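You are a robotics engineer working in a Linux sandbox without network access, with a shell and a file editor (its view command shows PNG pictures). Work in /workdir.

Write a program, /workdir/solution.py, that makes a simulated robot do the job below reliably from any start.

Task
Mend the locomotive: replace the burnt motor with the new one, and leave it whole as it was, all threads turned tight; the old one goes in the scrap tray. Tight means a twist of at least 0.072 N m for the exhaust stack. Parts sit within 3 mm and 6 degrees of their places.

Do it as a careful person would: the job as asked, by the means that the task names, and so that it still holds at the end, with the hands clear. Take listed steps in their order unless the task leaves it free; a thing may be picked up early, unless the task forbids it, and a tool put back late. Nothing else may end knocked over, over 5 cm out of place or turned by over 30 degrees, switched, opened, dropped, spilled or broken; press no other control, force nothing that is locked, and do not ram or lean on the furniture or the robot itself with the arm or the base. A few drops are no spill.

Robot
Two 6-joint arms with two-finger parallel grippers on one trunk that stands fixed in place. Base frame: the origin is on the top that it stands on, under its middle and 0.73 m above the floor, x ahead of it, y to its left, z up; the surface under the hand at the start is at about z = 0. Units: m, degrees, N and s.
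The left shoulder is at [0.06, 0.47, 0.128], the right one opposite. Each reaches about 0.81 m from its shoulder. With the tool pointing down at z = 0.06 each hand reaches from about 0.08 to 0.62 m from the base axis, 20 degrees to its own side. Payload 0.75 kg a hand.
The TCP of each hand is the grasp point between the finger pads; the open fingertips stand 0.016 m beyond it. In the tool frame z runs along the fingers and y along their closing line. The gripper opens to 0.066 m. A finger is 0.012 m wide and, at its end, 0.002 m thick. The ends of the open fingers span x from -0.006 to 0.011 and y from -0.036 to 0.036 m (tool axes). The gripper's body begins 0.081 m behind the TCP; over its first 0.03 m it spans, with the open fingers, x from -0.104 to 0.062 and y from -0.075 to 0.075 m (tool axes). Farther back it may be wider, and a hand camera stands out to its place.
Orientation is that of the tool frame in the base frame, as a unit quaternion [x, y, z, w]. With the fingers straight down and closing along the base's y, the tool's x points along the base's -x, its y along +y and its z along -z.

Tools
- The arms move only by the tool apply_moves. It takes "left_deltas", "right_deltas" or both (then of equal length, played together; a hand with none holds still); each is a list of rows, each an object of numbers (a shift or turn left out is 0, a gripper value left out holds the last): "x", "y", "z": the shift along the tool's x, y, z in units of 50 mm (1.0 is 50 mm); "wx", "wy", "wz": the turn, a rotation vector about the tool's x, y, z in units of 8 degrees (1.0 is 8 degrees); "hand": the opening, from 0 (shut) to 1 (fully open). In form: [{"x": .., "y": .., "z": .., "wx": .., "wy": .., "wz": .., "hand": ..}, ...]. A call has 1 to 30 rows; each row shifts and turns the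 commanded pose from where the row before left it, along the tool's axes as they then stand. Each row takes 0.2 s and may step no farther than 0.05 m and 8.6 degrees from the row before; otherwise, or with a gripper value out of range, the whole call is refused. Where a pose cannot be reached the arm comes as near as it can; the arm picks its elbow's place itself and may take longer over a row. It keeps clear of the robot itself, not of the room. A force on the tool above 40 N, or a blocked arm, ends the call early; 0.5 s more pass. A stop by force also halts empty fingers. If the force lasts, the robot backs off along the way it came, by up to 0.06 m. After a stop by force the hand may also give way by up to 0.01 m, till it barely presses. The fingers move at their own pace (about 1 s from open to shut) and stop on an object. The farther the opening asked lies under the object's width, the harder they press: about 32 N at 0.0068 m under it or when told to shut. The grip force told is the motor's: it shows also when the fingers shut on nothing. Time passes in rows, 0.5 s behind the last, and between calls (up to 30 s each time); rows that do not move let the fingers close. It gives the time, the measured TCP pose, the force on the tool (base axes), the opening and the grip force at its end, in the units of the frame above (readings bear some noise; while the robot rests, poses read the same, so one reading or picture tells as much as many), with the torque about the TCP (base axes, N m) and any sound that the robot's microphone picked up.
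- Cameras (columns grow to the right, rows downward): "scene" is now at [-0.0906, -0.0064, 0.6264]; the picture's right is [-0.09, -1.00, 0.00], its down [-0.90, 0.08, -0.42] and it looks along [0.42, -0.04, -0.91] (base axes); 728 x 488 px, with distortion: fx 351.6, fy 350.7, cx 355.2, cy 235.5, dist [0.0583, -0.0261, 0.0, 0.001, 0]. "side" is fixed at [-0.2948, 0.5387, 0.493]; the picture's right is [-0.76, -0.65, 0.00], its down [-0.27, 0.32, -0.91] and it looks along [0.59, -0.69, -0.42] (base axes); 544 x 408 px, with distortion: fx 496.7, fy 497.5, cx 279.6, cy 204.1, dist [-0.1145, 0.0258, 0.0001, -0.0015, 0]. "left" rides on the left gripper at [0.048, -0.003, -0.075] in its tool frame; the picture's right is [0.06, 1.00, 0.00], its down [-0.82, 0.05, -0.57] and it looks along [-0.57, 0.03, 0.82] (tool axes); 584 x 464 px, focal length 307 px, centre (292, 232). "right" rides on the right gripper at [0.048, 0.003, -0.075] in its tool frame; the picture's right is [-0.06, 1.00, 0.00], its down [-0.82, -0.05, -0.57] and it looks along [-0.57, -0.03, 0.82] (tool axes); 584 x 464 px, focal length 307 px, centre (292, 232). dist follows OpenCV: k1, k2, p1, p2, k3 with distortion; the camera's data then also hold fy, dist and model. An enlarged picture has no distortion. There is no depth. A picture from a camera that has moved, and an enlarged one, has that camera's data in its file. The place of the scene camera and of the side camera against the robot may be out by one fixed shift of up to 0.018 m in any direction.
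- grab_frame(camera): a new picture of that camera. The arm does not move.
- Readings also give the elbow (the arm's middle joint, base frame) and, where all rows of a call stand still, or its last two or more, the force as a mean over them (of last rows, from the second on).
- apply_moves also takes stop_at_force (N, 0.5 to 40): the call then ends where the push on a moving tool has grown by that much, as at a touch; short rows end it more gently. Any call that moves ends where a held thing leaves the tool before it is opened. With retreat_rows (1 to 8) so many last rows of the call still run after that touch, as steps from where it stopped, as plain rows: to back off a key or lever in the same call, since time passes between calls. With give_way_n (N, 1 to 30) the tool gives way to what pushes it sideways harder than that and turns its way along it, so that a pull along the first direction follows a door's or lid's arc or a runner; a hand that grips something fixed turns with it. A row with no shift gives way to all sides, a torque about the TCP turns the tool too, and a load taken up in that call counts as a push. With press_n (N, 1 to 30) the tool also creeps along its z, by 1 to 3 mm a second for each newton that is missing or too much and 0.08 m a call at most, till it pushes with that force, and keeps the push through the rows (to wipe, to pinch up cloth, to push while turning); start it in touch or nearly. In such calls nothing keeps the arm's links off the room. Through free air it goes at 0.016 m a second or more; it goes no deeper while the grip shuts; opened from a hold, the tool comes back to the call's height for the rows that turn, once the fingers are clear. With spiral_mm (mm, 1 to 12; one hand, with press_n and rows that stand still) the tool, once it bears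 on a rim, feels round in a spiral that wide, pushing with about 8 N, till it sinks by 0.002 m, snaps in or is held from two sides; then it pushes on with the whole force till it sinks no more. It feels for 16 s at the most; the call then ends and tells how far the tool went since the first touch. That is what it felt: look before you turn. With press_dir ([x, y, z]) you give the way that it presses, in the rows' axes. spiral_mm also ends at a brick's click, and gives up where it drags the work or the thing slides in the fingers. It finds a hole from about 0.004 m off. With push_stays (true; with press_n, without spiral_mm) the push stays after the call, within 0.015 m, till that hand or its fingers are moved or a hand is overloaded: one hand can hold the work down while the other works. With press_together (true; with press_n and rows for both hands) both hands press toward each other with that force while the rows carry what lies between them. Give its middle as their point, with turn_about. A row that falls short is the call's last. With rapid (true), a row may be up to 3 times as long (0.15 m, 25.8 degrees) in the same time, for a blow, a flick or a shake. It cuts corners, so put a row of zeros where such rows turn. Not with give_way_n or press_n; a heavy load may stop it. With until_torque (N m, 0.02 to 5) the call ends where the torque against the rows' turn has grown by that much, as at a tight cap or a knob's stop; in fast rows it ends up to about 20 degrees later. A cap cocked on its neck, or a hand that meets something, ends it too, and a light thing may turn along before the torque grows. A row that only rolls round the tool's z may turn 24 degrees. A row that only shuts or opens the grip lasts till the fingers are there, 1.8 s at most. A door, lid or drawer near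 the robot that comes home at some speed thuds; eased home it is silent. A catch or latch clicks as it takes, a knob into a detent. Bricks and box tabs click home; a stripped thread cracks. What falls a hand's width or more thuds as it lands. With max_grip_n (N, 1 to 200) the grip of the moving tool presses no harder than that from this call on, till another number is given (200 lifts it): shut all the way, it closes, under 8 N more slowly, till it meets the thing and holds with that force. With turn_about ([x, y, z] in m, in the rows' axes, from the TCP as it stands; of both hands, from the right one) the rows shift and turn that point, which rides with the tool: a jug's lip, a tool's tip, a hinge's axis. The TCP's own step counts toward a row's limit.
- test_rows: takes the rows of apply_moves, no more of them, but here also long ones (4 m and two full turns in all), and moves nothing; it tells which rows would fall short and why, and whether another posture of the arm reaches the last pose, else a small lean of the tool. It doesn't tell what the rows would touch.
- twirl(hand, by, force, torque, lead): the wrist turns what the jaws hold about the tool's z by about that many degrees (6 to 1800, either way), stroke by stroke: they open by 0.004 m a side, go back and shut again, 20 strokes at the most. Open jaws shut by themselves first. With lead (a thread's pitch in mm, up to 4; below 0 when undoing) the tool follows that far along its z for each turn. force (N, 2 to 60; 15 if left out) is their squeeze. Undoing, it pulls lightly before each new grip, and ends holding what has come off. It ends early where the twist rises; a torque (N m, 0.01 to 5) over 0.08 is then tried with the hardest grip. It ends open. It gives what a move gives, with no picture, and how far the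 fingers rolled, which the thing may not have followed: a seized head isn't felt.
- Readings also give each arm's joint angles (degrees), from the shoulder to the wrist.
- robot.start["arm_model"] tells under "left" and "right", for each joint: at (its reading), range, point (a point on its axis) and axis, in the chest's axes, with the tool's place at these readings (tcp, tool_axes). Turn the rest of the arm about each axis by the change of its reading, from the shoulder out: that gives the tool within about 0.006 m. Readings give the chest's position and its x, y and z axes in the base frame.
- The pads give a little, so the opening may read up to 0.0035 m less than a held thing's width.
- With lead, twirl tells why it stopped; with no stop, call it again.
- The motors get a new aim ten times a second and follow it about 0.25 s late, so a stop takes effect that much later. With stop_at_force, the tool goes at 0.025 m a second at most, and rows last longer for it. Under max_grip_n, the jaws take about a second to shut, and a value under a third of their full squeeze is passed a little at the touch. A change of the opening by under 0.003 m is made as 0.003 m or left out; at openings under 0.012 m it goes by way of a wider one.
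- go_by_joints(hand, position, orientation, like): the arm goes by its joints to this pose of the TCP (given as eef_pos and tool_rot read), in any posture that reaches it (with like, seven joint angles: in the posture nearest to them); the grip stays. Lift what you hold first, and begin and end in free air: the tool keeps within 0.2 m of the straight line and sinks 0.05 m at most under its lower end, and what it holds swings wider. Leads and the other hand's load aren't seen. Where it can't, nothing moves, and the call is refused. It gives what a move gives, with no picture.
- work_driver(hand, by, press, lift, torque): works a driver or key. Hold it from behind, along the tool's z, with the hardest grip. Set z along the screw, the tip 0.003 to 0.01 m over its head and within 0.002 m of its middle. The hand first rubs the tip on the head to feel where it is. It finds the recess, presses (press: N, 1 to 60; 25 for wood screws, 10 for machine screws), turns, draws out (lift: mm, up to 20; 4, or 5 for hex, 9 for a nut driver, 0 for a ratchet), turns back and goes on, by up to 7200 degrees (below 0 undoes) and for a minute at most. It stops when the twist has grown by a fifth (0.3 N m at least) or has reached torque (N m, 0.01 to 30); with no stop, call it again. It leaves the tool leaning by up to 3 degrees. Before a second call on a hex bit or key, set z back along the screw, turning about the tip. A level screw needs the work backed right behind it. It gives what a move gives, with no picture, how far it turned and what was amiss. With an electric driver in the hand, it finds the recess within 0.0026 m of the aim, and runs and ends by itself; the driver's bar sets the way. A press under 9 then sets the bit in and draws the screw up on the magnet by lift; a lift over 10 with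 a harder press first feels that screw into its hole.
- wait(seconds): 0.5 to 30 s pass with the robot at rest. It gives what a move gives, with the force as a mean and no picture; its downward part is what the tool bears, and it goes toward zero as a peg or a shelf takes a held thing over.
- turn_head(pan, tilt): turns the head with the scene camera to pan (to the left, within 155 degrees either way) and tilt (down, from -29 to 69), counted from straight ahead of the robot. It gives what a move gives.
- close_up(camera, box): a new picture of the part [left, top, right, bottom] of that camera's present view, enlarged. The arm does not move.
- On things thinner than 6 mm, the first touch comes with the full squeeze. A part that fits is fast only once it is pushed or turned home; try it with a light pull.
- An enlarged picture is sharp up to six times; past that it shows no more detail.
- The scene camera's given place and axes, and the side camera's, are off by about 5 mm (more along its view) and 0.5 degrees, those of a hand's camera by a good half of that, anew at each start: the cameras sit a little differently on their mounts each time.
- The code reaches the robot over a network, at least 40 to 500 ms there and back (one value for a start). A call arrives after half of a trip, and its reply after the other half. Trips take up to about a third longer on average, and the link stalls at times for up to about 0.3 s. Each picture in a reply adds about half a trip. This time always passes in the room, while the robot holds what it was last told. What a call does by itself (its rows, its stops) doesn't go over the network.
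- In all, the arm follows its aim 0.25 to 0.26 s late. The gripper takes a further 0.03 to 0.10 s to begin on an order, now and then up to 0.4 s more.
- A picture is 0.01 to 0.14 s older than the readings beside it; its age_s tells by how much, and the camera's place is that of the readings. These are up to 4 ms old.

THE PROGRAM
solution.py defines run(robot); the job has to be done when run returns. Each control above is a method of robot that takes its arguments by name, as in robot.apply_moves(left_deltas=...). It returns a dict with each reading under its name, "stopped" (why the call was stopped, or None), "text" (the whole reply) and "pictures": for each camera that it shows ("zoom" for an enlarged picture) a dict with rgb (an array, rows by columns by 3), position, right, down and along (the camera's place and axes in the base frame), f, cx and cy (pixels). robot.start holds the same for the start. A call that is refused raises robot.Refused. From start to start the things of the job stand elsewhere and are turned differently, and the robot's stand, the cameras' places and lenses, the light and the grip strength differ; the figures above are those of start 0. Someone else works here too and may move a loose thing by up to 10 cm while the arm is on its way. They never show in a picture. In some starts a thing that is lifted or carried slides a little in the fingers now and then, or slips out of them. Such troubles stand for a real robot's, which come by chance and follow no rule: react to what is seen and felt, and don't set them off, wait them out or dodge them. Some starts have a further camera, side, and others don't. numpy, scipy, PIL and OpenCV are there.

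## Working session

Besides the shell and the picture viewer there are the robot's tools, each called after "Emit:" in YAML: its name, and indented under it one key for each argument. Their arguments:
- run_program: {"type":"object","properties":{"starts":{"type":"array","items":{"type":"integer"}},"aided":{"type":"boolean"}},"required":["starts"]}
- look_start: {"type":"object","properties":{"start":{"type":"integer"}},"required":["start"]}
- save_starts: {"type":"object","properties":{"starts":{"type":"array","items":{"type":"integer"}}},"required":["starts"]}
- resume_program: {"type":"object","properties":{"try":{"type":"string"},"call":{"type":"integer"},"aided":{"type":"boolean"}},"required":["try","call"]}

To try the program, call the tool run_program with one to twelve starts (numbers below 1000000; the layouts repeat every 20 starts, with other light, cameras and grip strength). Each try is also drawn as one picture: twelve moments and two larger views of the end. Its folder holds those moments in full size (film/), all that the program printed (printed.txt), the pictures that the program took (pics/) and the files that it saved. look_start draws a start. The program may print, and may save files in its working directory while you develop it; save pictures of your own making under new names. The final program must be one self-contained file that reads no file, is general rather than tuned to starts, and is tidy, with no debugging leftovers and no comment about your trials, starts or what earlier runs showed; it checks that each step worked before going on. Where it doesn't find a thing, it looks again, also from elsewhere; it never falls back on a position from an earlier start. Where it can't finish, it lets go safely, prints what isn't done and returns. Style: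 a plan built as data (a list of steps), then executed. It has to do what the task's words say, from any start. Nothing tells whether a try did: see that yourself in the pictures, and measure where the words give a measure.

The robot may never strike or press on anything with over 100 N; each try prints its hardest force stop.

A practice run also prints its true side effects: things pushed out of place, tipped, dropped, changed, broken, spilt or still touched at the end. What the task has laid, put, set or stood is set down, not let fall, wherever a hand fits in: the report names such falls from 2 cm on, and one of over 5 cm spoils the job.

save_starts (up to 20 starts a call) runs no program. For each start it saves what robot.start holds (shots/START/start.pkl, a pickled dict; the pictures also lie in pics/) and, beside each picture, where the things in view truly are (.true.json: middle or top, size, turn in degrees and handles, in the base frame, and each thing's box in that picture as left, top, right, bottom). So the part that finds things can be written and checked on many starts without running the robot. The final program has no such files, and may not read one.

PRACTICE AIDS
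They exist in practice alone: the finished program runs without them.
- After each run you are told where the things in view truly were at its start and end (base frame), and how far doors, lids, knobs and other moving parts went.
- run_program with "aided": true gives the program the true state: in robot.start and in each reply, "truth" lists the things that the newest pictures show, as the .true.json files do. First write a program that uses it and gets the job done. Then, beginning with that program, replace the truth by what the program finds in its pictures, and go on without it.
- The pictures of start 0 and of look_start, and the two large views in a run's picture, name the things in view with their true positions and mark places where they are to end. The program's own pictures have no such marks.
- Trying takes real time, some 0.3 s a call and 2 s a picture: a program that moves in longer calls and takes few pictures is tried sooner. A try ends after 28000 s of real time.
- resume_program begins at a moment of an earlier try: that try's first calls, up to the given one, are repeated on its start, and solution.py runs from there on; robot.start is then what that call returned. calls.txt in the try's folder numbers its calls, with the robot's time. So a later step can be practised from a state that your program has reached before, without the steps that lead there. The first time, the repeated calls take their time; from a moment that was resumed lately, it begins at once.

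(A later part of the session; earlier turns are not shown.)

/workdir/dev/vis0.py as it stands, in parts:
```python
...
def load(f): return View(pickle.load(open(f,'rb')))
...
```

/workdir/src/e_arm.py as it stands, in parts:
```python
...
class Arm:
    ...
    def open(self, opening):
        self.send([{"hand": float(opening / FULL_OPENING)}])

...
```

```bash
cd /workdir; for f in dev/bun.py dev/t14.py dev/t15.py dev/t16.py dev/t17.py dev/t18.py dev/x8.py dev/x9.py dev/mont.py; do echo "#### $f"; cat $f; done; ls runs/018_start7 runs/014_start12 | head -100
```

```text
#### dev/bun.py
from lib import *
def epts(m,eye,step):
    front=np.r_[m.planes[:,:3]@eye+m.planes[:,3]>0,True]
    a,b=front[m.edges[:,2]],front[m.edges[:,3]]
    edges=m.edges[(a!=b)|(a&b&m.sharp)]
    A,B=m.corners[edges[:,0]],m.corners[edges[:,1]]
    length=norm(unit(A-eye)-unit(B-eye),axis=1)/step+1e-9
    ends=np.cumsum(length); u=np.arange(0.5,length.sum()); k=np.searchsorted(ends,u)
    t=1-(ends[k]-u)/length[k]
    return edges[k,:2],t,A[k]+(B-A)[k]*t[:,None],unit(B-A)[k]
def bundle(geom,par,free,views,radii,sig=3.0):
    par=dict(par); nf=len(free); N=nf+6*len(views)
    flat=lambda g: np.vstack([p for _,p in g[0]]+list(g[1]))*MM
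    for R in radii:
        cache={}; st=[]
        for i,o in enumerate(views):
            a=o.get('args',())
            if a not in cache:
                m=Shape(*geom(par,*a)); cache[a]=(m,[(flat(geom({**par,k:par[k]+0.01},*a))-m.corners)/0.01 for k in free])
            m,dV=cache[a]; v,T=o['v'],o['T']; o['m']=m
            e,t,P,D=epts(m,carry(inv(T),v.camera[:3,3]),3/v.f); ok=v.shows(m,T,P); e,t,P,D=e[ok],t[ok],P[ok],D[ok]
            L=inv(v.camera)@T; C=carry(L,P); uv=v.pixels(C); n=unit(v.pixels(carry(L,P+0.1*MM*D))-uv)[:,::-1]*[-1,1]
            d,w=v.nearest_edges(uv,n,R); r=-d
            g=np.c_[n*v.f/C[:,2:],-(n*C[:,:2]).sum(1)*v.f/C[:,2]**2]@L[:3,:3]
            J=np.zeros((len(e),N)); k=nf+6*i; J[:,k:k+6]=np.c_[g,np.cross(P,g)]
            for j in range(nf): J[:,j]=((dV[j][e[:,0]]*(1-t[:,None])+dV[j][e[:,1]]*t[:,None])*g).sum(1)
            st.append((J,r,w)); good=(w>0.3)&(abs(r)<1); o['q']=(round(good.mean(),2),round(float(np.sqrt(np.mean(r[good]**2))),2))
        J,r,w=[np.concatenate(x) for x in zip(*st)]; x=np.zeros(N)
        pri=np.r_[np.full(nf,1/sig**2),np.concatenate([np.repeat(1/np.array(o.get('prior',(0.01,0.1)))**2,3) for o in views])]
        for it in range(6):
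            rr=r+J@x; sg=max(0.6,R*0.4*0.85**it); W=w/(1+(rr/sg)**2)**2/(sg*sg*4)
            H=J.T@(J*W[:,None])+np.diag(pri); x=-np.linalg.solve(H,J.T@(W*r))
        for j,k in enumerate(free): par[k]+=x[j]
        for i,o in enumerate(views): o['T']=o['T']@twist(x[nf+6*i:nf+6*i+6])
    sd=np.sqrt(np.diag(inv(H)))
    print(', '.join(f'{k}={par[k]:.2f}({sd[j]:.2f})' for j,k in enumerate(free))); print([tuple(map(float,o['q'])) for o in views])
    return par
def ov(v,items,z=1.6,gamma=0.6):
    rgb=v.rgb; v.rgb=((rgb/255.)**gamma*255).astype(np.uint8); im=overlay(v,items,z); v.rgb=rgb; return im
def grid(ims,cols,f='/workdir/pics/v.png'):
    h,w=ims[0].shape[:2]; ims=[cv2.resize(i,(w,h)) for i in ims]
    while len(ims)%cols: ims.append(np.zeros_like(ims[0]))
    cv2.imwrite(f,np.vstack([np.hstack(ims[i:i+cols]) for i in range(0,len(ims),cols)]))
def tap(x0,x1,y0,y1,z0,z1,c,h):
    x0,x1=sorted((x0,x1)); y0,y1=sorted((y0,y1))
    return np.vstack([box(x0,x1,y0,y1,z0,z1-h),box(x0+c,x1-c,y0+c,y1-c,z1,z1)[::2]])
#### dev/t14.py
from bun import *
P=dict(cx=22,ci=19.5,cyi=14.5,cw=3,cwy=3.5,cl=22,cyl=15.5,cz=46,cze=44,cc=1,ch=2,lx0=11,lx1=15,ly0=18.5,ly1=22.5,lz=48,lc=1.3,lh=3,
       tx0=47.5,tx1=53.5,ty=9,tz=56,pr=5.5,pz=78,pr2=3,pz2=92,bx0=-32,bx1=-22,fx0=74,fx1=84,by0=14,by1=24,bz=46,bc=2.5,bh=4,px=68)
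def geom(p):
    S=list(CHASSIS); c=p['cx']
    for s in (1,-1):
        S.append(('black',tap(c-p['cl'],c+p['cl'],s*p['cyi'],s*(p['cyi']+p['cwy']),38,p['cz'],p['cc'],p['ch'])))
        S.append(('black',tap(c+s*p['ci'],c+s*(p['ci']+p['cw']),-p['cyl'],p['cyl'],38,p['cze'],p['cc'],p['ch'])))
        for t in (1,-1): S.append(('black',tap(c+t*p['lx0'],c+t*p['lx1'],s*p['ly0'],s*p['ly1'],38,p['lz'],p['lc'],p['lh'])))
        for a,b in (('bx0','bx1'),('fx0','fx1')): S.append(('black',tap(p[a],p[b],s*p['by0'],s*p['by1'],38,p['bz'],p['bc'],p['bh'])))
    S.append(('pale',box(p['tx0'],p['tx1'],-p['ty'],p['ty'],38,p['tz'])))
    S.append(('grey',lathe(p['px'],(p['pr'],38),(p['pr'],p['pz']))))
    S.append(('grey',lathe(p['px'],(p['pr2'],p['pz']),(p['pr2'],p['pz2']))))
    return S,[]
if __name__=='__main__':
    m=Shape(*geom(P)); vs=[]
    for i in range(9):
        v=undump(f'../runs/014_start12/D{i}.pkl'); f=v.locate(m,v.d['TL'],spread(3,3,1,1.5)); vs.append(dict(v=v,T=f.pose,prior=(0.003,0.02))); print(i,f[1:],pr(inv(v.d['TL'])@f.pose))
    grid([ov(o['v'],[(m,o['T'])]) for o in [vs[i] for i in (0,2,5,8)]],2)
    pickle.dump([o['T'] for o in vs],open('D.pkl','wb'))
#### dev/t15.py
from bun import *
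import t14
P=dict(t14.P); P.update(tz=54,pz=80,pz2=95,lz=46,lh=2.5,ci=19.5,cw=3.5,pr=5,bz=45,pr3=2,pz3=97,
  kx=30.5,ky=20.5,kz0=61,kz1=64,ri=26.5,riy=16.5,rw=3,rl=28.5,rly=18,rz=68,rc=0.8,rh=1.5,gx=10.5,gy0=18.7,gy1=22.5,
  ax=26,ay=16,az=80,ac=1.5,ah=2,al=5.3, m0=3,m1=41,mc=35,mr=14,mf=11,w0=-19,w1=-1,wr=4.5,tb=47,tby0=3.5,tby1=6.5,tbz=0.5,tbc=49)
def along_x(x0,x1,r,flat,z):
    a=np.arcsin(min(1,flat/r)); t=np.linspace(-a,a,7)
    return prism(x0,x1,[(s*r*np.cos(u),z+r*np.sin(u)) for s in (1,-1) for u in t])
def rod(x0,x1,r,z): return prism(x0,x1,[(r*np.cos(u),z+r*np.sin(u)) for u in np.arange(16)*np.pi/8])
def motor(p):
    return [('brown',along_x(p['m0'],p['mc'],p['mr'],p['mf'],49)),('black',along_x(p['mc'],p['m1'],p['mr'],p['mf'],49)),('brass',rod(p['w0'],p['w1'],p['wr'],49))]+[('brass',b) for b in both_sides(box(p['m1'],p['tb'],p['tby0'],p['tby1'],p['tbc']-p['tbz'],p['tbc']+p['tbz']))]
def clip(p):
    c=p['cx']; S=[('pale',box(c-p['kx'],c+p['kx'],-p['ky'],p['ky'],p['kz0'],p['kz1']))]
    for s in (1,-1):
        S.append(('pale',tap(c-p['rl'],c+p['rl'],s*p['riy'],s*(p['riy']+p['rw']),p['kz1'],p['rz'],p['rc'],p['rh'])))
        S.append(('pale',tap(c+s*p['ri'],c+s*(p['ri']+p['rw']),-p['rly'],p['rly'],p['kz1'],p['rz'],p['rc'],p['rh'])))
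        S.append(('pale',box(c-p['gx'],c+p['gx'],s*p['gy0'],s*p['gy1'],38,p['kz0'])))
    return S
def geom(p,stage):
    S,L=t14.geom(p); c=p['cx']
    S.append(('grey',lathe(p['px'],(p['pr2'],p['pz2']),(p['pr3'],p['pz3']))))
    if stage=='K': return clip(p),[]
    if stage=='M': return motor(p),[]
    if stage in 'ABC': S+=motor(p)
    if stage in 'AB': S+=clip(p)
    if stage=='A':
        S.append(('green',tap(c-p['ax'],c+p['ax'],-p['ay'],p['ay'],64,p['az'],p['ac'],p['ah'])))
        L=both_sides(np.array([[c-p['ax']+p['ac'],p['al'],p['az']+0.1],[c+p['ax']-p['ac'],p['al'],p['az']+0.1]]))
    return S,L
if __name__=='__main__':
    vs=[]
    for st,run,n in (('D','014',9),('C','014',9),('B','013',8),('A','013',8)):
      m=Shape(*geom(P,st))
      for i in range(n):
        v=undump(f'../runs/{run}_start12/{st}{i}.pkl'); f=v.locate(m,v.d['TL'],spread(3,3,1,1.5)); vs.append(dict(v=v,T=f.pose,prior=(0.003,0.02),args=(st,)))
    m=Shape(*geom(P,'K'))
    for i in (0,1,3):
        v=undump(f'../runs/014_start12/K{i}.pkl'); f=v.locate(m,pose([0.262,-0.195,0])@pose([-0.022,0,-0.038]),spread(5,3,1,3)); vs.append(dict(v=v,T=f.pose,prior=(0.003,0.02),args=('K',)))
    m=Shape(*geom(P,'M'))
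    for i in range(4):
        v=undump(f'../runs/014_start12/M{i}.pkl'); f=v.locate(m,pose([0.286,-0.312,0],spin('z',-112))@pose([-0.022,0,-0.034]),spread(5,3,1,3)); vs.append(dict(v=v,T=f.pose,prior=(0.003,0.02),args=('M',)))
    p=bundle(geom,P,[k for k in P if k not in ('px',)],vs,[7,6,5,4,4,3,3,2,2,2],sig=1.0)
    pickle.dump((p,[o['T'] for o in vs]),open('inner.pkl','wb'))
    grid([ov(o['v'],[(o['m'],o['T'])],1.1) for o in [vs[i] for i in (2,11,18,20,26,28,35,36,39)]],3)
    for o in vs[:34]: print(pr(inv(o['v'].d['TL'])@o['T']),end='')
#### dev/t16.py
from bun import *
from plot import plot
ims=[]
for s in (12,7):
    rec=pickle.load(open(f'../runs/015_start{s}/rec.pkl','rb'))
    for r in rec:
        if r[0] in('creep','c1','c2'): print(r[0],r[1],np.degrees(r[2]-r[3]),r[4])
    for kind in (0,1):
      for j in range(6):
        R=[r for r in rec if r[0] in(f'j{j}',f'c{j}')]; A=np.degrees([r[2][j] for r in R]); Q=np.degrees([r[3][j] for r in R]); T=np.array([r[4][j] for r in R])
        ims.append(plot([(A-A[0],Q-A[0])] if kind==0 else [(A-Q,T)],f's{s} j{j} '+('q(aim)','tau(lag)')[kind],(330,280)))
grid(ims,6)
#### dev/t17.py
from bun import *
from plot import plot
ims=[]
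for s in (12,7):
    class R: 
        start=pickle.load(open(f'/workdir/shots/{s}/start.pkl','rb')); Refused=Exception
    a=Arm(Link(R),'right')
    rec=pickle.load(open(f'../runs/015_start{s}/rec.pkl','rb'))
    W=[];Lg=[];Tj=[]
    for r in rec:
        T,axes,piv=a.chain(r[3]); J=np.c_[np.cross(axes,T[:3,3]-piv),axes]; w=np.linalg.solve(J,r[4]); W.append(w); Lg.append(np.degrees(r[2]-r[3]))
    W=np.array(W);Lg=np.array(Lg)
    X=np.c_[Lg,np.ones(len(Lg))]; C=np.linalg.lstsq(X,W,rcond=None)[0]
    print(C, (W-X@C).std(0)); print(J)
    print('tau3 per deg', C[:6,:3]@J[:,:3].T); print('axes',C[:6,3:]@J[:,3:].T)
    for j in range(6):
        I=[i for i,r in enumerate(rec) if r[0] in(f'j{j}',f'c{j}')]
        ims.append(plot([(Lg[I,j],W[I,:3]@J[j,:3])],f's{s} j{j} F',(330,280)))
    for j in range(6):
        I=[i for i,r in enumerate(rec) if r[0] in(f'j{j}',f'c{j}')]
        ims.append(plot([(Lg[I,j],W[I,3:]@J[j,3:])],f's{s} j{j} Tq',(330,280)))
grid(ims,6)
#### dev/t18.py
from bun import *
s=12
class R: 
    start=pickle.load(open(f'/workdir/shots/{s}/start.pkl','rb')); Refused=Exception
a=Arm(Link(R),'right')
rec=pickle.load(open(f'../runs/015_start{s}/rec.pkl','rb'))
for j in (1,4,5):
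    R=[r for r in rec if r[0]==f'j{j}']
    for r in R[:24]:
        T,axes,piv=a.chain(r[3]); J=np.c_[np.cross(axes,T[:3,3]-piv),axes]; w=np.linalg.solve(J,r[4])
        print(j,f'{np.degrees(r[2][j]-R[0][2][j]):5.2f}',np.degrees(r[3]-R[0][3]),np.delete(np.array(r[5])-R[0][5],2),(J[:3,:3]@w[:3]),J[3:,3:]@w[3:])
#### dev/x8.py
def run(robot):
    link=resume(robot,12,83); a=Arm(link,'right')
    a.call('wait',seconds=0.5); a.forget_aim()
    a.mount=pose(np.array([46.7,2.8,-75])*MM,spin('xyz',[-35,-0.1,93.4]))
    a.bias=np.radians([0,-1.28,1.64,-0.68,1.36,-0.85,-0.48,1.58,-1.17,0.71])
    def st(tag):
        a.view(); s,l=truth('exhaust stack'),truth('diesel locomotive')
        log(tag,'q6',a['joint angles'][6],'z',round(a.tool[2,3]*1000,1),'Tz',a['torque'][2],'F',a['ft_force'],'stack',s['centre'],s['yaw']-l['yaw'],'loco',l['centre'][:2],l['yaw'])
    a.open(0.03); a.go(shifted(a.tool,z=-0.007),pace=0.003); relax(a); a.shut(30); st('start')
    for k in range(7):
        r=roll(a,150-np.degrees(a.q[5]),step=11,until_torque=0.05); st('turned')
        if r['stopped']: break
        a.open(0.03); roll(a,-300); a.shut(30)
    a.open(0.03); roll(a,-60-np.degrees(a.q[5])); a.shut(30); st('regrip')
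    for k in range(12):
        r=a.send([{'wz':1.5/8}]*2+[{'x':0.0}]*3); st('step')
#### dev/x9.py
def run(robot):
    link=Link(robot); a=Arm(link,'left'); DEV['truth']=robot.start['truth']
    m=truth('new motor'); TL=pose(m['centre'][:2]+[0],spin('z',m['yaw']))
    a.find_camera()
    a.go(pose([0.2,0.25,0.2],pointing_down(0)))
    orbit(a,TL,[0,0,0.01],'R',[(90,0),(90,30),(180,0),(180,30),(135,25),(45,20)],0.2,0.065)
#### dev/mont.py
import sys,cv2,numpy as np
def mont(files,cols,out='/workdir/pics/v.png',w=None):
    ims=[cv2.imread(f) if isinstance(f,str) else f for f in files]
    w=w or max(i.shape[1] for i in ims)
    ims=[cv2.resize(i,(w,int(i.shape[0]*w/i.shape[1])),interpolation=cv2.INTER_AREA) for i in ims]
    h=max(i.shape[0] for i in ims)
    ims=[cv2.copyMakeBorder(i,0,h-i.shape[0],0,0,cv2.BORDER_CONSTANT) for i in ims]
    while len(ims)%cols: ims.append(np.zeros_like(ims[0]))
    cv2.imwrite(out,np.vstack([np.hstack(ims[i:i+cols]) for i in range(0,len(ims),cols)]))
if __name__=='__main__':
    mont(sys.argv[3:],int(sys.argv[1]),w=int(sys.argv[2]) or None)
runs/014_start12:
C0.pkl
C0.png
C1.pkl
C1.png
C2.pkl
C2.png
C3.pkl
C3.png
C4.pkl
C4.png
C5.pkl
C5.png
C6.pkl
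C6.png
C7.pkl
C7.png
C8.pkl
C8.png
D0.pkl
D0.png
D1.pkl
D1.png
D2.pkl
D2.png
D3.pkl
D3.png
D4.pkl
D4.png
D5.pkl
D5.png
D6.pkl
D6.png
D7.pkl
D7.png
D8.pkl
D8.png
K0.pkl
K0.png
K1.pkl
K1.png
K3.pkl
K3.png
M0.pkl
M0.png
M1.pkl
M1.png
M2.pkl
M2.png
M3.pkl
M3.png
calls.txt
film
film.png
g0.pkl
g0.png
g1.pkl
g1.png
g2.pkl
g2.png
g3.pkl
g3.png
h0.pkl
h0.png
h1.pkl
h1.png
h2.pkl
h2.png
h3.pkl
h3.png
pics
printed.txt
solution.py
st.pkl

runs/018_start7:
L001.pkl
R0.pkl
R0.png
R1.pkl
R1.png
R2.pkl
R2.png
R3.pkl
R3.png
R4.pkl
R4.png
R5.pkl
R5.png
calls.txt
film
film.png
pics
printed.txt
solution.py
```

```bash
cd /workdir; for f in dev/x1.py dev/x2.py dev/x3.py dev/x4.py dev/x5.py dev/x6.py dev/x7.py dev/t5.py dev/t6.py dev/t7.py dev/t8.py dev/t9.py; do echo "#### $f"; cat $f; done; cat shots/3/pics/000_scene.true.json 2>/dev/null | head -c 3000; ls shots/3 shots/3/pics
```

```text
#### dev/x1.py
def run(robot):
    link=Link(robot); a=Arm(link,'right'); DEV['truth']=robot.start['truth']
    log(os.getcwd(),os.path.exists('/workdir/dev'))
    L=truth('diesel locomotive'); TL=pose(L['centre'][:2]+[0],spin('z',L['yaw']))
    LOCO=Shape(CHASSIS+moved(BONNET,26,38)+moved(STACK,68,92))
    log(a.find_camera(),pr(a.mount))
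    un=spread(15,10,2.5,4)
    for yaw in (180,130,230,90,270,180):
        B=TL@pose([0.03,0,0.21],pointing_down(yaw))@pose([0.01,0,0])
        a.go(B,within=0.001)
        v=a.view(); f=v.locate(LOCO,TL,un); un=spread(5,4,1,2)
        TL=a.calibrate(f.pose); log(pr(f.pose),pr(TL),np.degrees(a.bias))
    pickle.dump((a.sightings,a.mount),open('sight.pkl','wb'))
    G=pose([0.068,0,0.111],pointing_down(180))
    a.go(shifted(TL@G,z=0.04),within=0.0005,opening=0.04)
    v=a.view(); f=v.locate(LOCO,TL,spread(2,2,0.5,0.5)); TL=f.pose; log(pr(TL))
    a.go(TL@G,pace=0.006,within=0.0004); show(a)
    v=a.view(); dump(v,'pre'); f=v.locate(LOCO,TL,spread(2,2,0.5,0.5))
    log(np.degrees(a.play))
    a.shut(30); show(a); dump(a.view(),'shut')
    dump(View(link.framed('scene',carry(inv(told_camera(robot.start['pictures']['scene']))@TL,LOCO.corners),0.03)),'s0')
    for k in range(4):
        r=a.call('twirl',hand='right',by=-360,force=30,lead=-1.0); show(a); dump(a.view(),f'tw{k}')
        dump(View(link.framed('scene',carry(inv(told_camera(robot.start['pictures']['scene']))@TL,LOCO.corners),0.03)),f's{k+1}')
        log(truth('exhaust stack'),truth('diesel locomotive'))
        if a.width<0.021: break
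#### dev/x2.py
def run(robot):
    link=Link(robot); a=Arm(link,'right'); DEV['truth']=robot.start['truth']
    L=truth('diesel locomotive'); TL=pose(L['centre'][:2]+[0],spin('z',L['yaw']))
    LOCO=Shape(CHASSIS+moved(BONNET,26,38)+moved(STACK,68,92))
    a.find_camera(); DEV['quiet']=True
    un=spread(15,10,2.5,4); D=np.degrees
    f0=Arm.follow
    def fol(self,path,**k):
        q0=self.q.copy(); l0=self.aim-self.q; r=f0(self,path,**k)
        if abs(path[-1]-q0).max()<0.05: print('  want',D(path[-1]-q0),'got',D(self.q-q0),'lag0',D(l0),'lag',D(self.lag_seen))
        return r
    l1=Arm.learn
    def learn(self,*x): self.lag_seen=self.aim-self.q; l1(self,*x)
    Arm.follow=fol; Arm.learn=learn
    S=[]; T0=TL
    for i,(yaw,z,x) in enumerate([(180,.2,.03),(150,.2,.03),(120,.2,.03),(90,.2,.03),(60,.2,.03),(90,.2,.03),(120,.2,.03),(150,.2,.03),(180,.2,.03),(210,.2,.03),(240,.2,.03),(270,.2,.03),(300,.2,.03),(270,.2,.03),(240,.2,.03),(210,.2,.03),(180,.2,.03),(180,.16,.06),(180,.25,.06),(180,.16,0)]):
        B=T0@pose([x,0,z],pointing_down(yaw))
        a.go(B,within=0.0004 if i<4 else 0.003)
        a.send([{'x':0.}]*3)
        v=a.view(); f=v.locate(LOCO,TL,un); un=spread(5,4,1,2); TL=f.pose
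        S.append((a.q,inv(a.tool@a.mount)@f.pose,f.score,a['ft_force']))
    pickle.dump((S,a.mount,robot.start),open('sight.pkl','wb'))
#### dev/x3.py
def resume(robot,start,calls):
    st=pickle.load(open(f'/workdir/shots/{start}/start.pkl','rb'))
    class R:
        start=st; Refused=robot.Refused
        def __getattr__(s,n): return getattr(robot,n)
    DEV['calls']=calls
    return Link(R())
def roll(a,deg,step=20.,**k):
    n=int(np.ceil(abs(deg)/step)); q0=a.q[5]
    r=a.send([{'wz':deg/n/8}]*n,**k); a.aim[5]+=np.radians(deg)*a.sense
    return r
def scene(link,TL,name):
    dump(View(link.framed('scene',carry(inv(told_camera(link.robot.start['pictures']['scene']))@TL,Shape(CHASSIS).corners),0.03)),name)
def run(robot):
    link=resume(robot,12,68); a=Arm(link,'right')
    a.call('wait',seconds=0.5); a.forget_aim()
    a.mount=pose(np.array([46.7,2.8,-75])*MM,spin('xyz',[-35,-0.1,93.4]))
    a.bias=np.radians([0,-1.28,1.64,-0.68,1.36,-0.85,-0.48,1.58,-1.17,0.71])
    TL=pose([0.2267,-0.0545,0],spin('z',-116.6))
    LOCO=Shape(CHASSIS+moved(BONNET,26,38))
    for k in range(3):
        roll(a,150-np.degrees(a.q[5])); show(a,'back')
        a.shut(30); show(a,'shut')
        roll(a,-300); show(a,'turned')
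        log(truth('exhaust stack'),truth('diesel locomotive'))
        dump(a.view(),f'tw{k}')
        log(truth('exhaust stack'),truth('diesel locomotive'))
        if k<2: a.open(0.03)
    roll(a,-np.degrees(a.q[5])); show(a)
    a.go(shifted(a.tool,z=0.008),pace=0.002); show(a); dump(a.view(),'lift0'); scene(link,TL,'s0'); log(truth('exhaust stack'),truth('diesel locomotive'))
    a.go(shifted(a.tool,z=0.015),pace=0.004); show(a); dump(a.view(),'lift1'); scene(link,TL,'s1'); log(truth('exhaust stack'),truth('diesel locomotive'))
#### dev/x4.py
def run(robot):
    link=resume(robot,12,83); a=Arm(link,'right')
    a.call('wait',seconds=0.5); a.forget_aim()
    a.mount=pose(np.array([46.7,2.8,-75])*MM,spin('xyz',[-35,-0.1,93.4]))
    a.bias=np.radians([0,-1.28,1.64,-0.68,1.36,-0.85,-0.48,1.58,-1.17,0.71])
    TL=pose([0.2267,-0.0545,0],spin('z',-116.6))
    LOCO=Shape(CHASSIS+moved(BONNET,26,38))
    a.go(shifted(a.tool,z=0.008),pace=0.002); show(a); dump(a.view(),'lift0'); tr('exhaust stack','diesel locomotive')
    a.go(shifted(a.tool,z=0.025),pace=0.004); show(a); dump(a.view(),'lift1'); scene(link,TL,'s1'); tr('exhaust stack','diesel locomotive')
    if truth('diesel locomotive')['tilt']>1: return
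    P=pose([0.13,-0.22,0.024],pointing_down(0))
    a.go(shifted(P,z=0.13)); a.go(shifted(P,z=0.01),within=0.001,tries=2); a.go(shifted(P,z=-0.003),pace=0.002); show(a); a.open(0.04); a.go(shifted(P,z=0.15),opening=0.066)
    a.go(TL@pose([0.03,0,0.2],pointing_down(180)))
    v=a.view(); f=v.locate(LOCO,TL,spread(8,3,1,3)); TL=f.pose; dump(v,'b0')
    G=pose([0.026,0,0.082],pointing_down(180))
    a.go(shifted(TL@G,z=0.045),within=0.001,tries=2)
    v=a.view(); f=v.locate(LOCO,TL,spread(2,2,0.5,0.5)); TL=f.pose; dump(v,'b1'); dump(a.view(carry(TL,[[0.068,0,0.092]])),'post')
    a.go(TL@G,pace=0.006,within=0.001,tries=2); show(a); a.shut(20); show(a); dump(a.view(),'b2')
    a.go(shifted(TL@G,z=0.01),pace=0.002); show(a); dump(a.view(),'b3'); tr('engine bonnet','diesel locomotive')
    a.go(shifted(TL@G,z=0.085),pace=0.005); show(a); dump(a.view(),'b4'); scene(link,TL,'s2');tr('engine bonnet','diesel locomotive')
    P=pose([0.40,-0.12,0.044],pointing_down(80))
    a.go(shifted(P,z=0.13)); dump(a.view(),'b5'); a.go(shifted(P,z=0.01),within=0.001,tries=2); a.go(shifted(P,z=-0.003),pace=0.002); show(a); a.open(0.066); a.go(shifted(P,z=0.17),pace=0.015)
    scene(link,TL,'s3')
    a.go(TL@pose([0.03,0,0.16],pointing_down(180))); dump(a.view(),'in0')
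    pickle.dump(dict(TL=TL,aim=a.aim,lead=a.lead,play=a.play),open('st.pkl','wb'))
    for t in DEV['truth']: log(t)
#### dev/x5.py
def run(robot):
    link,a,TL=setup12(robot,124,'012_start12')
    V=[(180,0),(135,25),(90,35),(45,25),(90,0),(180,35),(225,30),(270,30)]
    orbit(a,TL,[0.025,0,0.06],'A',V,0.19,0.07)
    a.go(TL@pose([0.03,0,0.17],pointing_down(180)))
    G=pose([0.022,0,0.0855],pointing_down(180))@pose([-0.004,0,0])
    a.go(shifted(TL@G,z=0.03),within=0.001,tries=2,opening=0.05)
    a.go(TL@G,pace=0.006,within=0.001,tries=1); relax(a); show(a); dump(a.view(),'g0'); a.shut(15); show(a); dump(a.view(),'g1')
    a.go(shifted(TL@G,z=0.01),pace=0.002); show(a); dump(a.view(),'g2'); tr('battery pack','motor clip','diesel locomotive')
    a.go(shifted(TL@G,z=0.07),pace=0.01); show(a); dump(a.view(),'g3'); tr('battery pack','motor clip','diesel locomotive')
    P=pose([0.11,-0.14,0.0215],pointing_down(30))
    a.go(shifted(P,z=0.13)); a.go(shifted(P,z=0.01),within=0.001,tries=1); a.go(shifted(P,z=-0.002),pace=0.002); show(a); a.open(0.05); a.go(shifted(P,z=0.16),pace=0.015,opening=0.066)
    orbit(a,TL,[0.025,0,0.055],'B',V,0.19,0.06)
    a.go(TL@pose([0.03,0,0.17],pointing_down(180))); save(a,TL)
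    tr('battery pack','motor clip','diesel locomotive')
#### dev/x6.py
def run(robot):
    link,a,TL=setup12(robot,194,'013_start12')
    V=[(180,0),(135,25),(90,35),(45,25),(90,0),(180,35),(225,30),(270,30),(90,-10)]
    G=pose([0.022,0,0.070],pointing_down(180))@pose([-0.003,0,0])
    a.go(shifted(TL@G,z=0.03),opening=0.062)
    a.go(TL@G,pace=0.006); relax(a); show(a); dump(a.view(),'g0'); a.shut(15); show(a); dump(a.view(),'g1')
    a.go(shifted(TL@G,z=0.01),pace=0.002); show(a); dump(a.view(),'g2'); tr('burnt motor','motor clip','diesel locomotive')
    a.go(shifted(TL@G,z=0.07),pace=0.01); show(a); dump(a.view(),'g3'); tr('burnt motor','motor clip','diesel locomotive')
    P=pose([0.26,-0.195,0.032],pointing_down(0))
    a.go(shifted(P,z=0.13)); a.go(shifted(P,z=0.01)); a.go(shifted(P,z=-0.002),pace=0.002); show(a); a.open(0.062); a.go(shifted(P,z=0.16),pace=0.015,opening=0.066)
    orbit(a,pose([0.26,-0.195,0]),[0,0,0.015],'K',[(0,0),(0,45),(90,50),(45,40)],0.16,0.045)
    orbit(a,TL,[0.02,0,0.045],'C',V,0.18,0.05)
    a.go(TL@pose([0.03,0,0.17],pointing_down(180)))
    G=pose([0.022,0,0.0635],pointing_down(180))@pose([-0.003,0,0])
    a.go(shifted(TL@G,z=0.03),opening=0.04)
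    a.go(TL@G,pace=0.006); relax(a); show(a); dump(a.view(),'h0'); a.shut(15); show(a); dump(a.view(),'h1')
    a.go(shifted(TL@G,z=0.01),pace=0.002); show(a); dump(a.view(),'h2'); tr('burnt motor','motor clip','diesel locomotive')
    a.go(shifted(TL@G,z=0.08),pace=0.01); show(a); dump(a.view(),'h3'); tr('burnt motor','motor clip','diesel locomotive')
    P=pose([0.286,-0.312,0.0295],pointing_down(68))
    a.go(shifted(P,z=0.13)); a.go(shifted(P,z=0.01)); a.go(shifted(P,z=-0.002),pace=0.002); show(a); a.open(0.045); a.go(shifted(P,z=0.16),pace=0.015); a.open(0.066)
    orbit(a,pose([0.286,-0.312,0],spin('z',68)),[0,0,0.015],'M',[(0,0),(0,35),(-90,30),(-45,30)],0.16,0.045)
    orbit(a,TL,[0.02,0,0.042],'D',V,0.18,0.05)
    a.go(TL@pose([0.03,0,0.17],pointing_down(180))); save(a,TL)
    tr('burnt motor','motor clip','diesel locomotive')
#### dev/x7.py
def tau(a):
    T,axes,piv=a.chain(a.q); J=np.c_[np.cross(axes,T[:3,3]-piv),axes]
    F=a.link.reading.get(a.side+'_mean force',a['ft_force'])
    return J@np.r_[F,a['torque']]
def run(robot):
    link=Link(robot); a=Arm(link,'right'); L=Arm(link,'left'); rec=[]
    L.go(pose([0.3,0.35,0.28],pointing_down(0)))
    a.go(pose([0.25,-0.1,0.2],pointing_down(60)))
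    def cmd(dq,n=1,rest=0,tag=''):
        rows=[]
        for k in range(n):
            rows+=rows_between(a.chain(a.aim)[0],a.chain(a.aim+dq/n)[0]); a.aim=a.aim+dq/n
        a.send(rows+[{'x':0.0}]*rest); rec.append((tag,link.reading['time_s'],a.aim.copy(),a.q.copy(),tau(a),a['joint angles']))
    def wait(s,tag):
        a.call('wait',seconds=s); rec.append((tag,link.reading['time_s'],a.aim.copy(),a.q.copy(),tau(a),a['joint angles']))
    for s in (0.5,1,2,4,8,16,30): wait(s,'creep')
    for j in range(6):
        e=np.eye(6)[j]*FRICTION_PLAY[j]/5
        for sg,n in ((1,8),(-1,14),(1,10)):
            for k in range(n): cmd(e*sg,tag=f'j{j}')
        for s in (1,4,10): wait(s,f'c{j}')
    pickle.dump(rec,open('rec.pkl','wb'))
#### dev/t5.py
from vis0 import *
from mont import mont
def fgeom(p,w):
    L=[]
    for sg in (1,-1):
        P=np.array([[p['ox'],p['oy'],-15],[p['ax'],p['ty'],p['z']],[p['ax'],p['y'],p['z']],[p['bx'],p['y'],p['z']],[p['ix'],p['iy'],-40]])
        P[:,1]=sg*(P[:,1]+w/2); L.append(P)
    return [],L,()
p=dict(ox=16.7,oy=14.6,ax=10.55,ty=1.45,y=0,z=16,bx=0.8,ix=-20.2,iy=5.9)
Ci=inv(campose('right'))
vs=[dict(v=load(f'../runs/004_start12/{n}{w}.pkl'),T=Ci.copy(),key=0,args=(w,),prior=(0.001,0.02)) for w in (66,50,36,20) for n in ('f','fl','fr')]
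p=bundle(fgeom,p,['ox','oy','ty','y','bx','ix','iy'],vs,[6,5,4,3,2,2,2])
print(pr(inv(vs[0]['T'])),pr(campose('right')))
m=Model(*fgeom(p,66)); D={'left':[],'right':[]}
for s in range(20):
    d=pickle.load(open(f'../shots/{s}/start.pkl','rb'))
    for h in D:
        v=View(d['pictures'][h]); T,g,r=fit(v,m,inv(campose(h)),radii=(30,24,16,10,6,4,3,2,2),prior=(0.003,0.006))
        e=pr(inv(T))-pr(campose(h)); print(s,h,round(g,2),round(r,2),e); D[h].append(e)
for h in D: print(h,np.median(D[h],0),np.mean(D[h],0),np.std(D[h],0))
#### dev/t6.py
from geo import *
from mont import mont
TL=pose([0.234,-0.039,0],rz(-114)); p=P0; m=Model(*closed(p))
vs=[]
for f in ['../runs/004_start12/o%d.pkl'%i for i in (0,1,2,5,6,7,8,9,10)]+['../runs/003_start12/a0.pkl']:
    v=load(f); occ=focc(v); best=None
    rng=np.random.default_rng(0)
    for k in range(25):
        T0=inv(v.T)@TL@twist(np.r_[rng.normal(0,0.009,3),0,0,rng.normal(0,0.03)])
        T,g,r=fit(v,m,T0,occ,radii=(30,20,12,8,4,2),prior=(0.02,0.05))
        if best is None or g>best[1]: best=(T,g)
    vs.append(dict(v=v,T=best[0],occ=occ)); print(f,best[1],pr(v.T@best[0]))
p=bundle(closed,p,[k for k in p if k not in('b0','b1','bw','bz','sz3')],vs,[8,8,6,6,5,4,4,3,3,2,2,2])
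pickle.dump((p,vs),open('ext.pkl','wb'))
m=Model(*closed(p))
mont([draw(vs[i]['v'],[(m,vs[i]['T'])],1.5,vs[i]['occ'],gap=2) for i in (2,3,6,8)],2)
for o in vs: print(pr(o['v'].T@o['T']))
#### dev/t7.py
from geo import *
import glob
p,vs=pickle.load(open('ext.pkl','rb')); m=Model(*closed(P0))
TL=pose([0.234,-0.039,0],rz(-114))
E=TL@inv(vs[-1]['T'])@inv(vs[-1]['v'].T)
for f in sorted(glob.glob('../runs/003_start12/m*.pkl')):
    v=load(f); T=inv(E@v.T)@TL
    T,g,r=fit(v,m,T,focc(v),radii=(8,6,4,3,2,2))
    E=TL@inv(T)@inv(v.T); Tt=toolT(v.p['state'],'right')
    print(f[-7:-4],round(g,2),pr(inv(Tt)@E@Tt),v.p['state']['right_joint angles'])
#### dev/t8.py
from vis0 import *
import glob
exec(open('kin0.py').read())
np.set_printoptions(precision=2)
for f in sorted(glob.glob('../runs/006*/log.pkl')):
    st,log=pickle.load(open(f,'rb')); h='right'; K=Kin(st,h); Es=[];Ts=[];print(f)
    qp=np.radians(st[h+'_joint angles'])[K.idx]; S=[]
    for tag,B,r in log:
        q0=np.radians(r[h+'_joint angles'])[K.idx]; q=K.ik(toolT(r,h),q0); qc=K.ik(B,q0); T,J=K.fk(q,True)
        tau=J.T@np.r_[r[h+'_ft_force'],r[h+'_torque']]
        if '12' in f: print(tag,'dir',np.sign(np.round(np.degrees(q-qp),0)).astype(int),'lag',np.degrees(qc-q),'tau',tau,'ikerr',np.abs(np.degrees(q-q0)).max().round(2))
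        Es.append(np.degrees(qc-q)); Ts.append(tau); S.append(np.sign(q-qp)*(abs(q-qp)>0.005)); qp=q
    Es=np.array(Es);Ts=np.array(Ts);S=np.array(S)
    for j in range(6):
        a=np.polyfit(Es[:,j],Ts[:,j],1); print(j,'kp',a.round(2),'res deg',(np.std(Ts[:,j]-np.polyval(a,Es[:,j]))/abs(a[0])).round(2),'lag+',Es[S[:,j]>0,j].mean().round(2),Es[S[:,j]>0,j].std().round(2),'lag-',Es[S[:,j]<0,j].mean().round(2),Es[S[:,j]<0,j].std().round(2))
#### dev/t9.py
from geo import *
from scipy.optimize import least_squares
exec(open('kin0.py').read())
np.set_printoptions(precision=2)
p,vs=pickle.load(open('ext.pkl','rb')); m=Model(*closed(P0))
st=pickle.load(open('../shots/12/start.pkl','rb')); K=Kin(st,'right'); h='right'
obs=[]
rng=np.random.default_rng(0)
for o in vs:
    best=fit(o['v'],m,o['T'],o['occ'],radii=(4,3,2,2))
    k=0
    while best[1]<0.8 and k<60:
        k+=1
        r=fit(o['v'],m,o['T']@twist(np.r_[rng.normal(0,0.005,2),rng.normal(0,0.01),0,0,0]),o['occ'],radii=(14,10,6,4,3,2,2),prior=(0.01,0.03))
        if r[1]>best[1]: best=r
    o['T']=best[0]
    s=o['v'].p['state']; q=K.ik(toolT(s,h),np.radians(s[h+'_joint angles'])[K.idx]); obs.append((q,best[0])); print(round(best[1],2),np.degrees(q),pr(inv(K.fk(q))@o['v'].T))
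pickle.dump((p,vs),open('ext.pkl','wb'))
def grav(q):
    tau=np.zeros(6); T=np.eye(4); Rs=Rot.from_rotvec(K.A*(q-K.at)[:,None]).as_matrix(); ax=[];pt=[]
    for R,p,a in zip(Rs,K.P,K.A):
        ax.append(T[:3,:3]@a); pt.append(T[:3,:3]@p+T[:3,3]); T=T@pose(p-R@p,R)
    tcp=(T@K.T0)[:3,3]
    ms=[(2,0.8,(pt[1]+pt[2])/2),(3,0.7,(pt[2]+pt[4])/2),(6,0.9,pt[4]*0.55+tcp*0.45)]
    for n,mm,c in ms:
        for j in range(n): tau[j]+=ax[j]@np.cross(c-pt[j],[0,0,-9.81*mm])
    return tau
def res(x,pr_=False):
    TL=pose([0.234+x[0],-0.039+x[1],0],rz(-114+np.degrees(x[2]))); C=campose(h)@twist(x[3:9]); r=[]
    for q,T in obs:
        e=untwist(inv(TL)@K.fk(q+x[9:15]+x[15:21]*grav(q))@C@T); r+=[e/np.repeat([0.0004,0.002],3)]
        if pr_: print(e[:3]*1000,np.degrees(e[3:]))
    return np.concatenate(r+[x/np.r_[0.0005,0.0005,0.008,np.repeat([0.002,0.005],3),np.full(6,0.03),np.full(6,0.01)]])
s=least_squares(res,np.zeros(21)); res(s.x,True); x=s.x
print(x[:2]*1000,np.degrees(x[2]),pr(campose(h)@twist(x[3:9])),'off',np.degrees(x[9:15]),'sag',np.degrees(x[15:]),grav(obs[0][0]))
{"time_s": 0.0, "things": [{"name": "diesel locomotive", "centre": [0.248, -0.037, 0.056], "size": [0.216, 0.08, 0.111], "yaw": -116.0, "tilt": 0, "foot_top_z": [0.0, 0.111], "box": [309, 185, 405, 263]}, {"name": "new motor", "centre": [0.306, 0.227, 0.017], "size": [0.066, 0.028, 0.022], "yaw": -90.0, "tilt": 0, "foot_top_z": [0.006, 0.028], "box": [231, 212, 261, 225]}, {"name": "engine bonnet", "centre": [0.236, -0.06, 0.065], "size": [0.124, 0.056, 0.054], "yaw": -116.0, "tilt": 0, "foot_top_z": [0.038, 0.092], "box": [338, 202, 403, 252]}, {"name": "exhaust stack", "centre": [0.218, -0.098, 0.11], "size": [0.02, 0.02, 0.036], "yaw": -116.0, "tilt": 0, "foot_top_z": [0.092, 0.128], "box": [385, 215,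 395, 231]}, {"name": "scrap tray", "top": [0.362, -0.283, 0.004], "size": [0.122, 0.092], "yaw": -84.0}, {"name": "motor rest", "centre": [0.306, 0.22, 0.005], "size": [0.11, 0.07, 0.01], "yaw": -90.0, "tilt": 0, "foot_top_z": [0.0, 0.01], "box": [225, 208, 275, 236]}, {"name": "scrap tray", "centre": [0.362, -0.283, 0.013], "size": [0.13, 0.1, 0.026], "yaw": -84.0, "tilt": 0, "foot_top_z": [0.0, 0.026], "box": [421, 168, 486, 213]}, {"name": "locomotive leaflet", "centre": [0.611, -0.073, 0.133], "size": [0.42, 0.193, 0.265], "yaw": -93.0, "tilt": 0, "foot_top_z": [0.0, 0.265], "box": [283, 14, 458, 153]}]}shots/3:
pics
start.pkl

shots/3/pics:
000_left.json
000_left.png
000_left.true.json
000_right.json
000_right.png
000_right.true.json
000_scene.json
000_scene.png
000_scene.true.json
000_side.json
000_side.png
000_side.true.json
```

```bash
cd /workdir/dev; python3 mont.py 4 480 $(for s in 0 1 2 3 4 5 6 7 8 9 10 11 12 13 14 15 16 17 18 19; do echo ../shots/$s/pics/000_scene.png; done); python3 - <<'E'
import json
for s in range(20):
    d={}
    import glob
    for f in glob.glob(f'/workdir/shots/{s}/pics/*.true.json'):
        for t in json.load(open(f))['things']:
            if 'centre' in t: d[t['name']]=t
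    print(s, *[f"{k[:6]}:{d[k]['centre'][:2]},{d[k]['yaw']}" if k in d else k+' none' for k in ('diesel locomotive','scrap tray','motor rest','locomotive leaflet')], [k for k in d if k not in ('diesel locomotive','scrap tray','motor rest','locomotive leaflet','new motor','engine bonnet','exhaust stack')])
E
```

```text
0 diesel:[0.217, -0.034],-66.0 scrap :[0.258, -0.271],-107.0 motor :[0.206, 0.22],-90.0 locomo:[0.469, -0.071],-86.0 []
1 diesel:[0.16, -0.055],-84.0 scrap :[0.254, -0.305],-88.0 motor :[0.256, 0.22],-90.0 locomotive leaflet none []
2 diesel:[0.181, -0.067],-70.0 scrap :[0.155, -0.291],-91.0 motor rest none locomo:[0.426, -0.097],-89.0 []
3 diesel:[0.248, -0.037],-116.0 scrap :[0.362, -0.283],-84.0 motor :[0.306, 0.22],-90.0 locomo:[0.611, -0.073],-93.0 []
4 diesel:[0.243, -0.087],-43.0 scrap :[0.289, -0.313],-64.0 motor :[0.306, 0.22],-90.0 locomo:[0.573, 0.086],-84.0 []
5 diesel:[0.158, -0.075],-80.0 scrap :[0.185, -0.319],-62.0 motor :[0.206, 0.22],-90.0 locomotive leaflet none []
6 diesel:[0.223, -0.054],-74.0 scrap :[0.326, -0.33],-109.0 motor :[0.306, 0.22],-90.0 locomo:[0.557, -0.1],-85.0 []
7 diesel:[0.221, -0.056],-119.0 scrap :[0.259, -0.351],-89.0 motor :[0.206, 0.22],-90.0 locomotive leaflet none []
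8 diesel:[0.21, -0.009],-11.0 scrap :[0.212, -0.336],-83.0 motor :[0.206, 0.22],-90.0 locomo:[0.459, -0.131],-91.0 []
9 diesel:[0.188, -0.085],-98.0 scrap :[0.273, -0.329],-114.0 motor :[0.256, 0.22],-90.0 locomo:[0.496, -0.15],-94.0 []
10 diesel:[0.333, -0.081],-126.0 scrap :[0.278, -0.302],-125.0 motor :[0.306, 0.22],-90.0 locomo:[0.597, 0.02],-88.0 []
11 diesel:[0.331, -0.019],-104.0 scrap :[0.249, -0.312],-97.0 motor :[0.256, 0.22],-90.0 locomo:[0.557, 0.036],-91.0 []
12 diesel:[0.234, -0.039],-114.0 scrap :[0.294, -0.304],-112.0 motor :[0.306, 0.22],-90.0 locomo:[0.624, -0.107],-88.0 []
13 diesel:[0.404, -0.095],-56.0 scrap :[0.32, -0.348],-115.0 motor :[0.306, 0.22],-90.0 locomo:[0.618, -0.072],-90.0 []
14 diesel:[0.22, 0.0],-156.0 scrap :[0.301, -0.278],-85.0 motor :[0.306, 0.22],-90.0 locomo:[0.573, -0.08],-99.0 []
15 diesel:[0.292, -0.056],-72.0 scrap :[0.284, -0.304],-81.0 motor :[0.306, 0.22],-90.0 locomo:[0.563, -0.082],-108.0 []
16 diesel:[0.287, -0.037],-122.0 scrap :[0.213, -0.328],-110.0 motor :[0.206, 0.22],-90.0 locomo:[0.506, 0.027],-93.0 []
17 diesel:[0.324, -0.079],-21.0 scrap :[0.355, -0.355],-83.0 motor :[0.306, 0.22],-90.0 locomo:[0.595, 0.011],-96.0 []
18 diesel:[0.261, -0.096],-38.0 scrap :[0.345, -0.348],-107.0 motor :[0.306, 0.22],-90.0 locomotive leaflet none []
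19 diesel:[0.283, -0.022],-126.0 scrap :[0.294, -0.333],-95.0 motor :[0.306, 0.22],-90.0 locomo:[0.575, -0.012],-92.0 []
```

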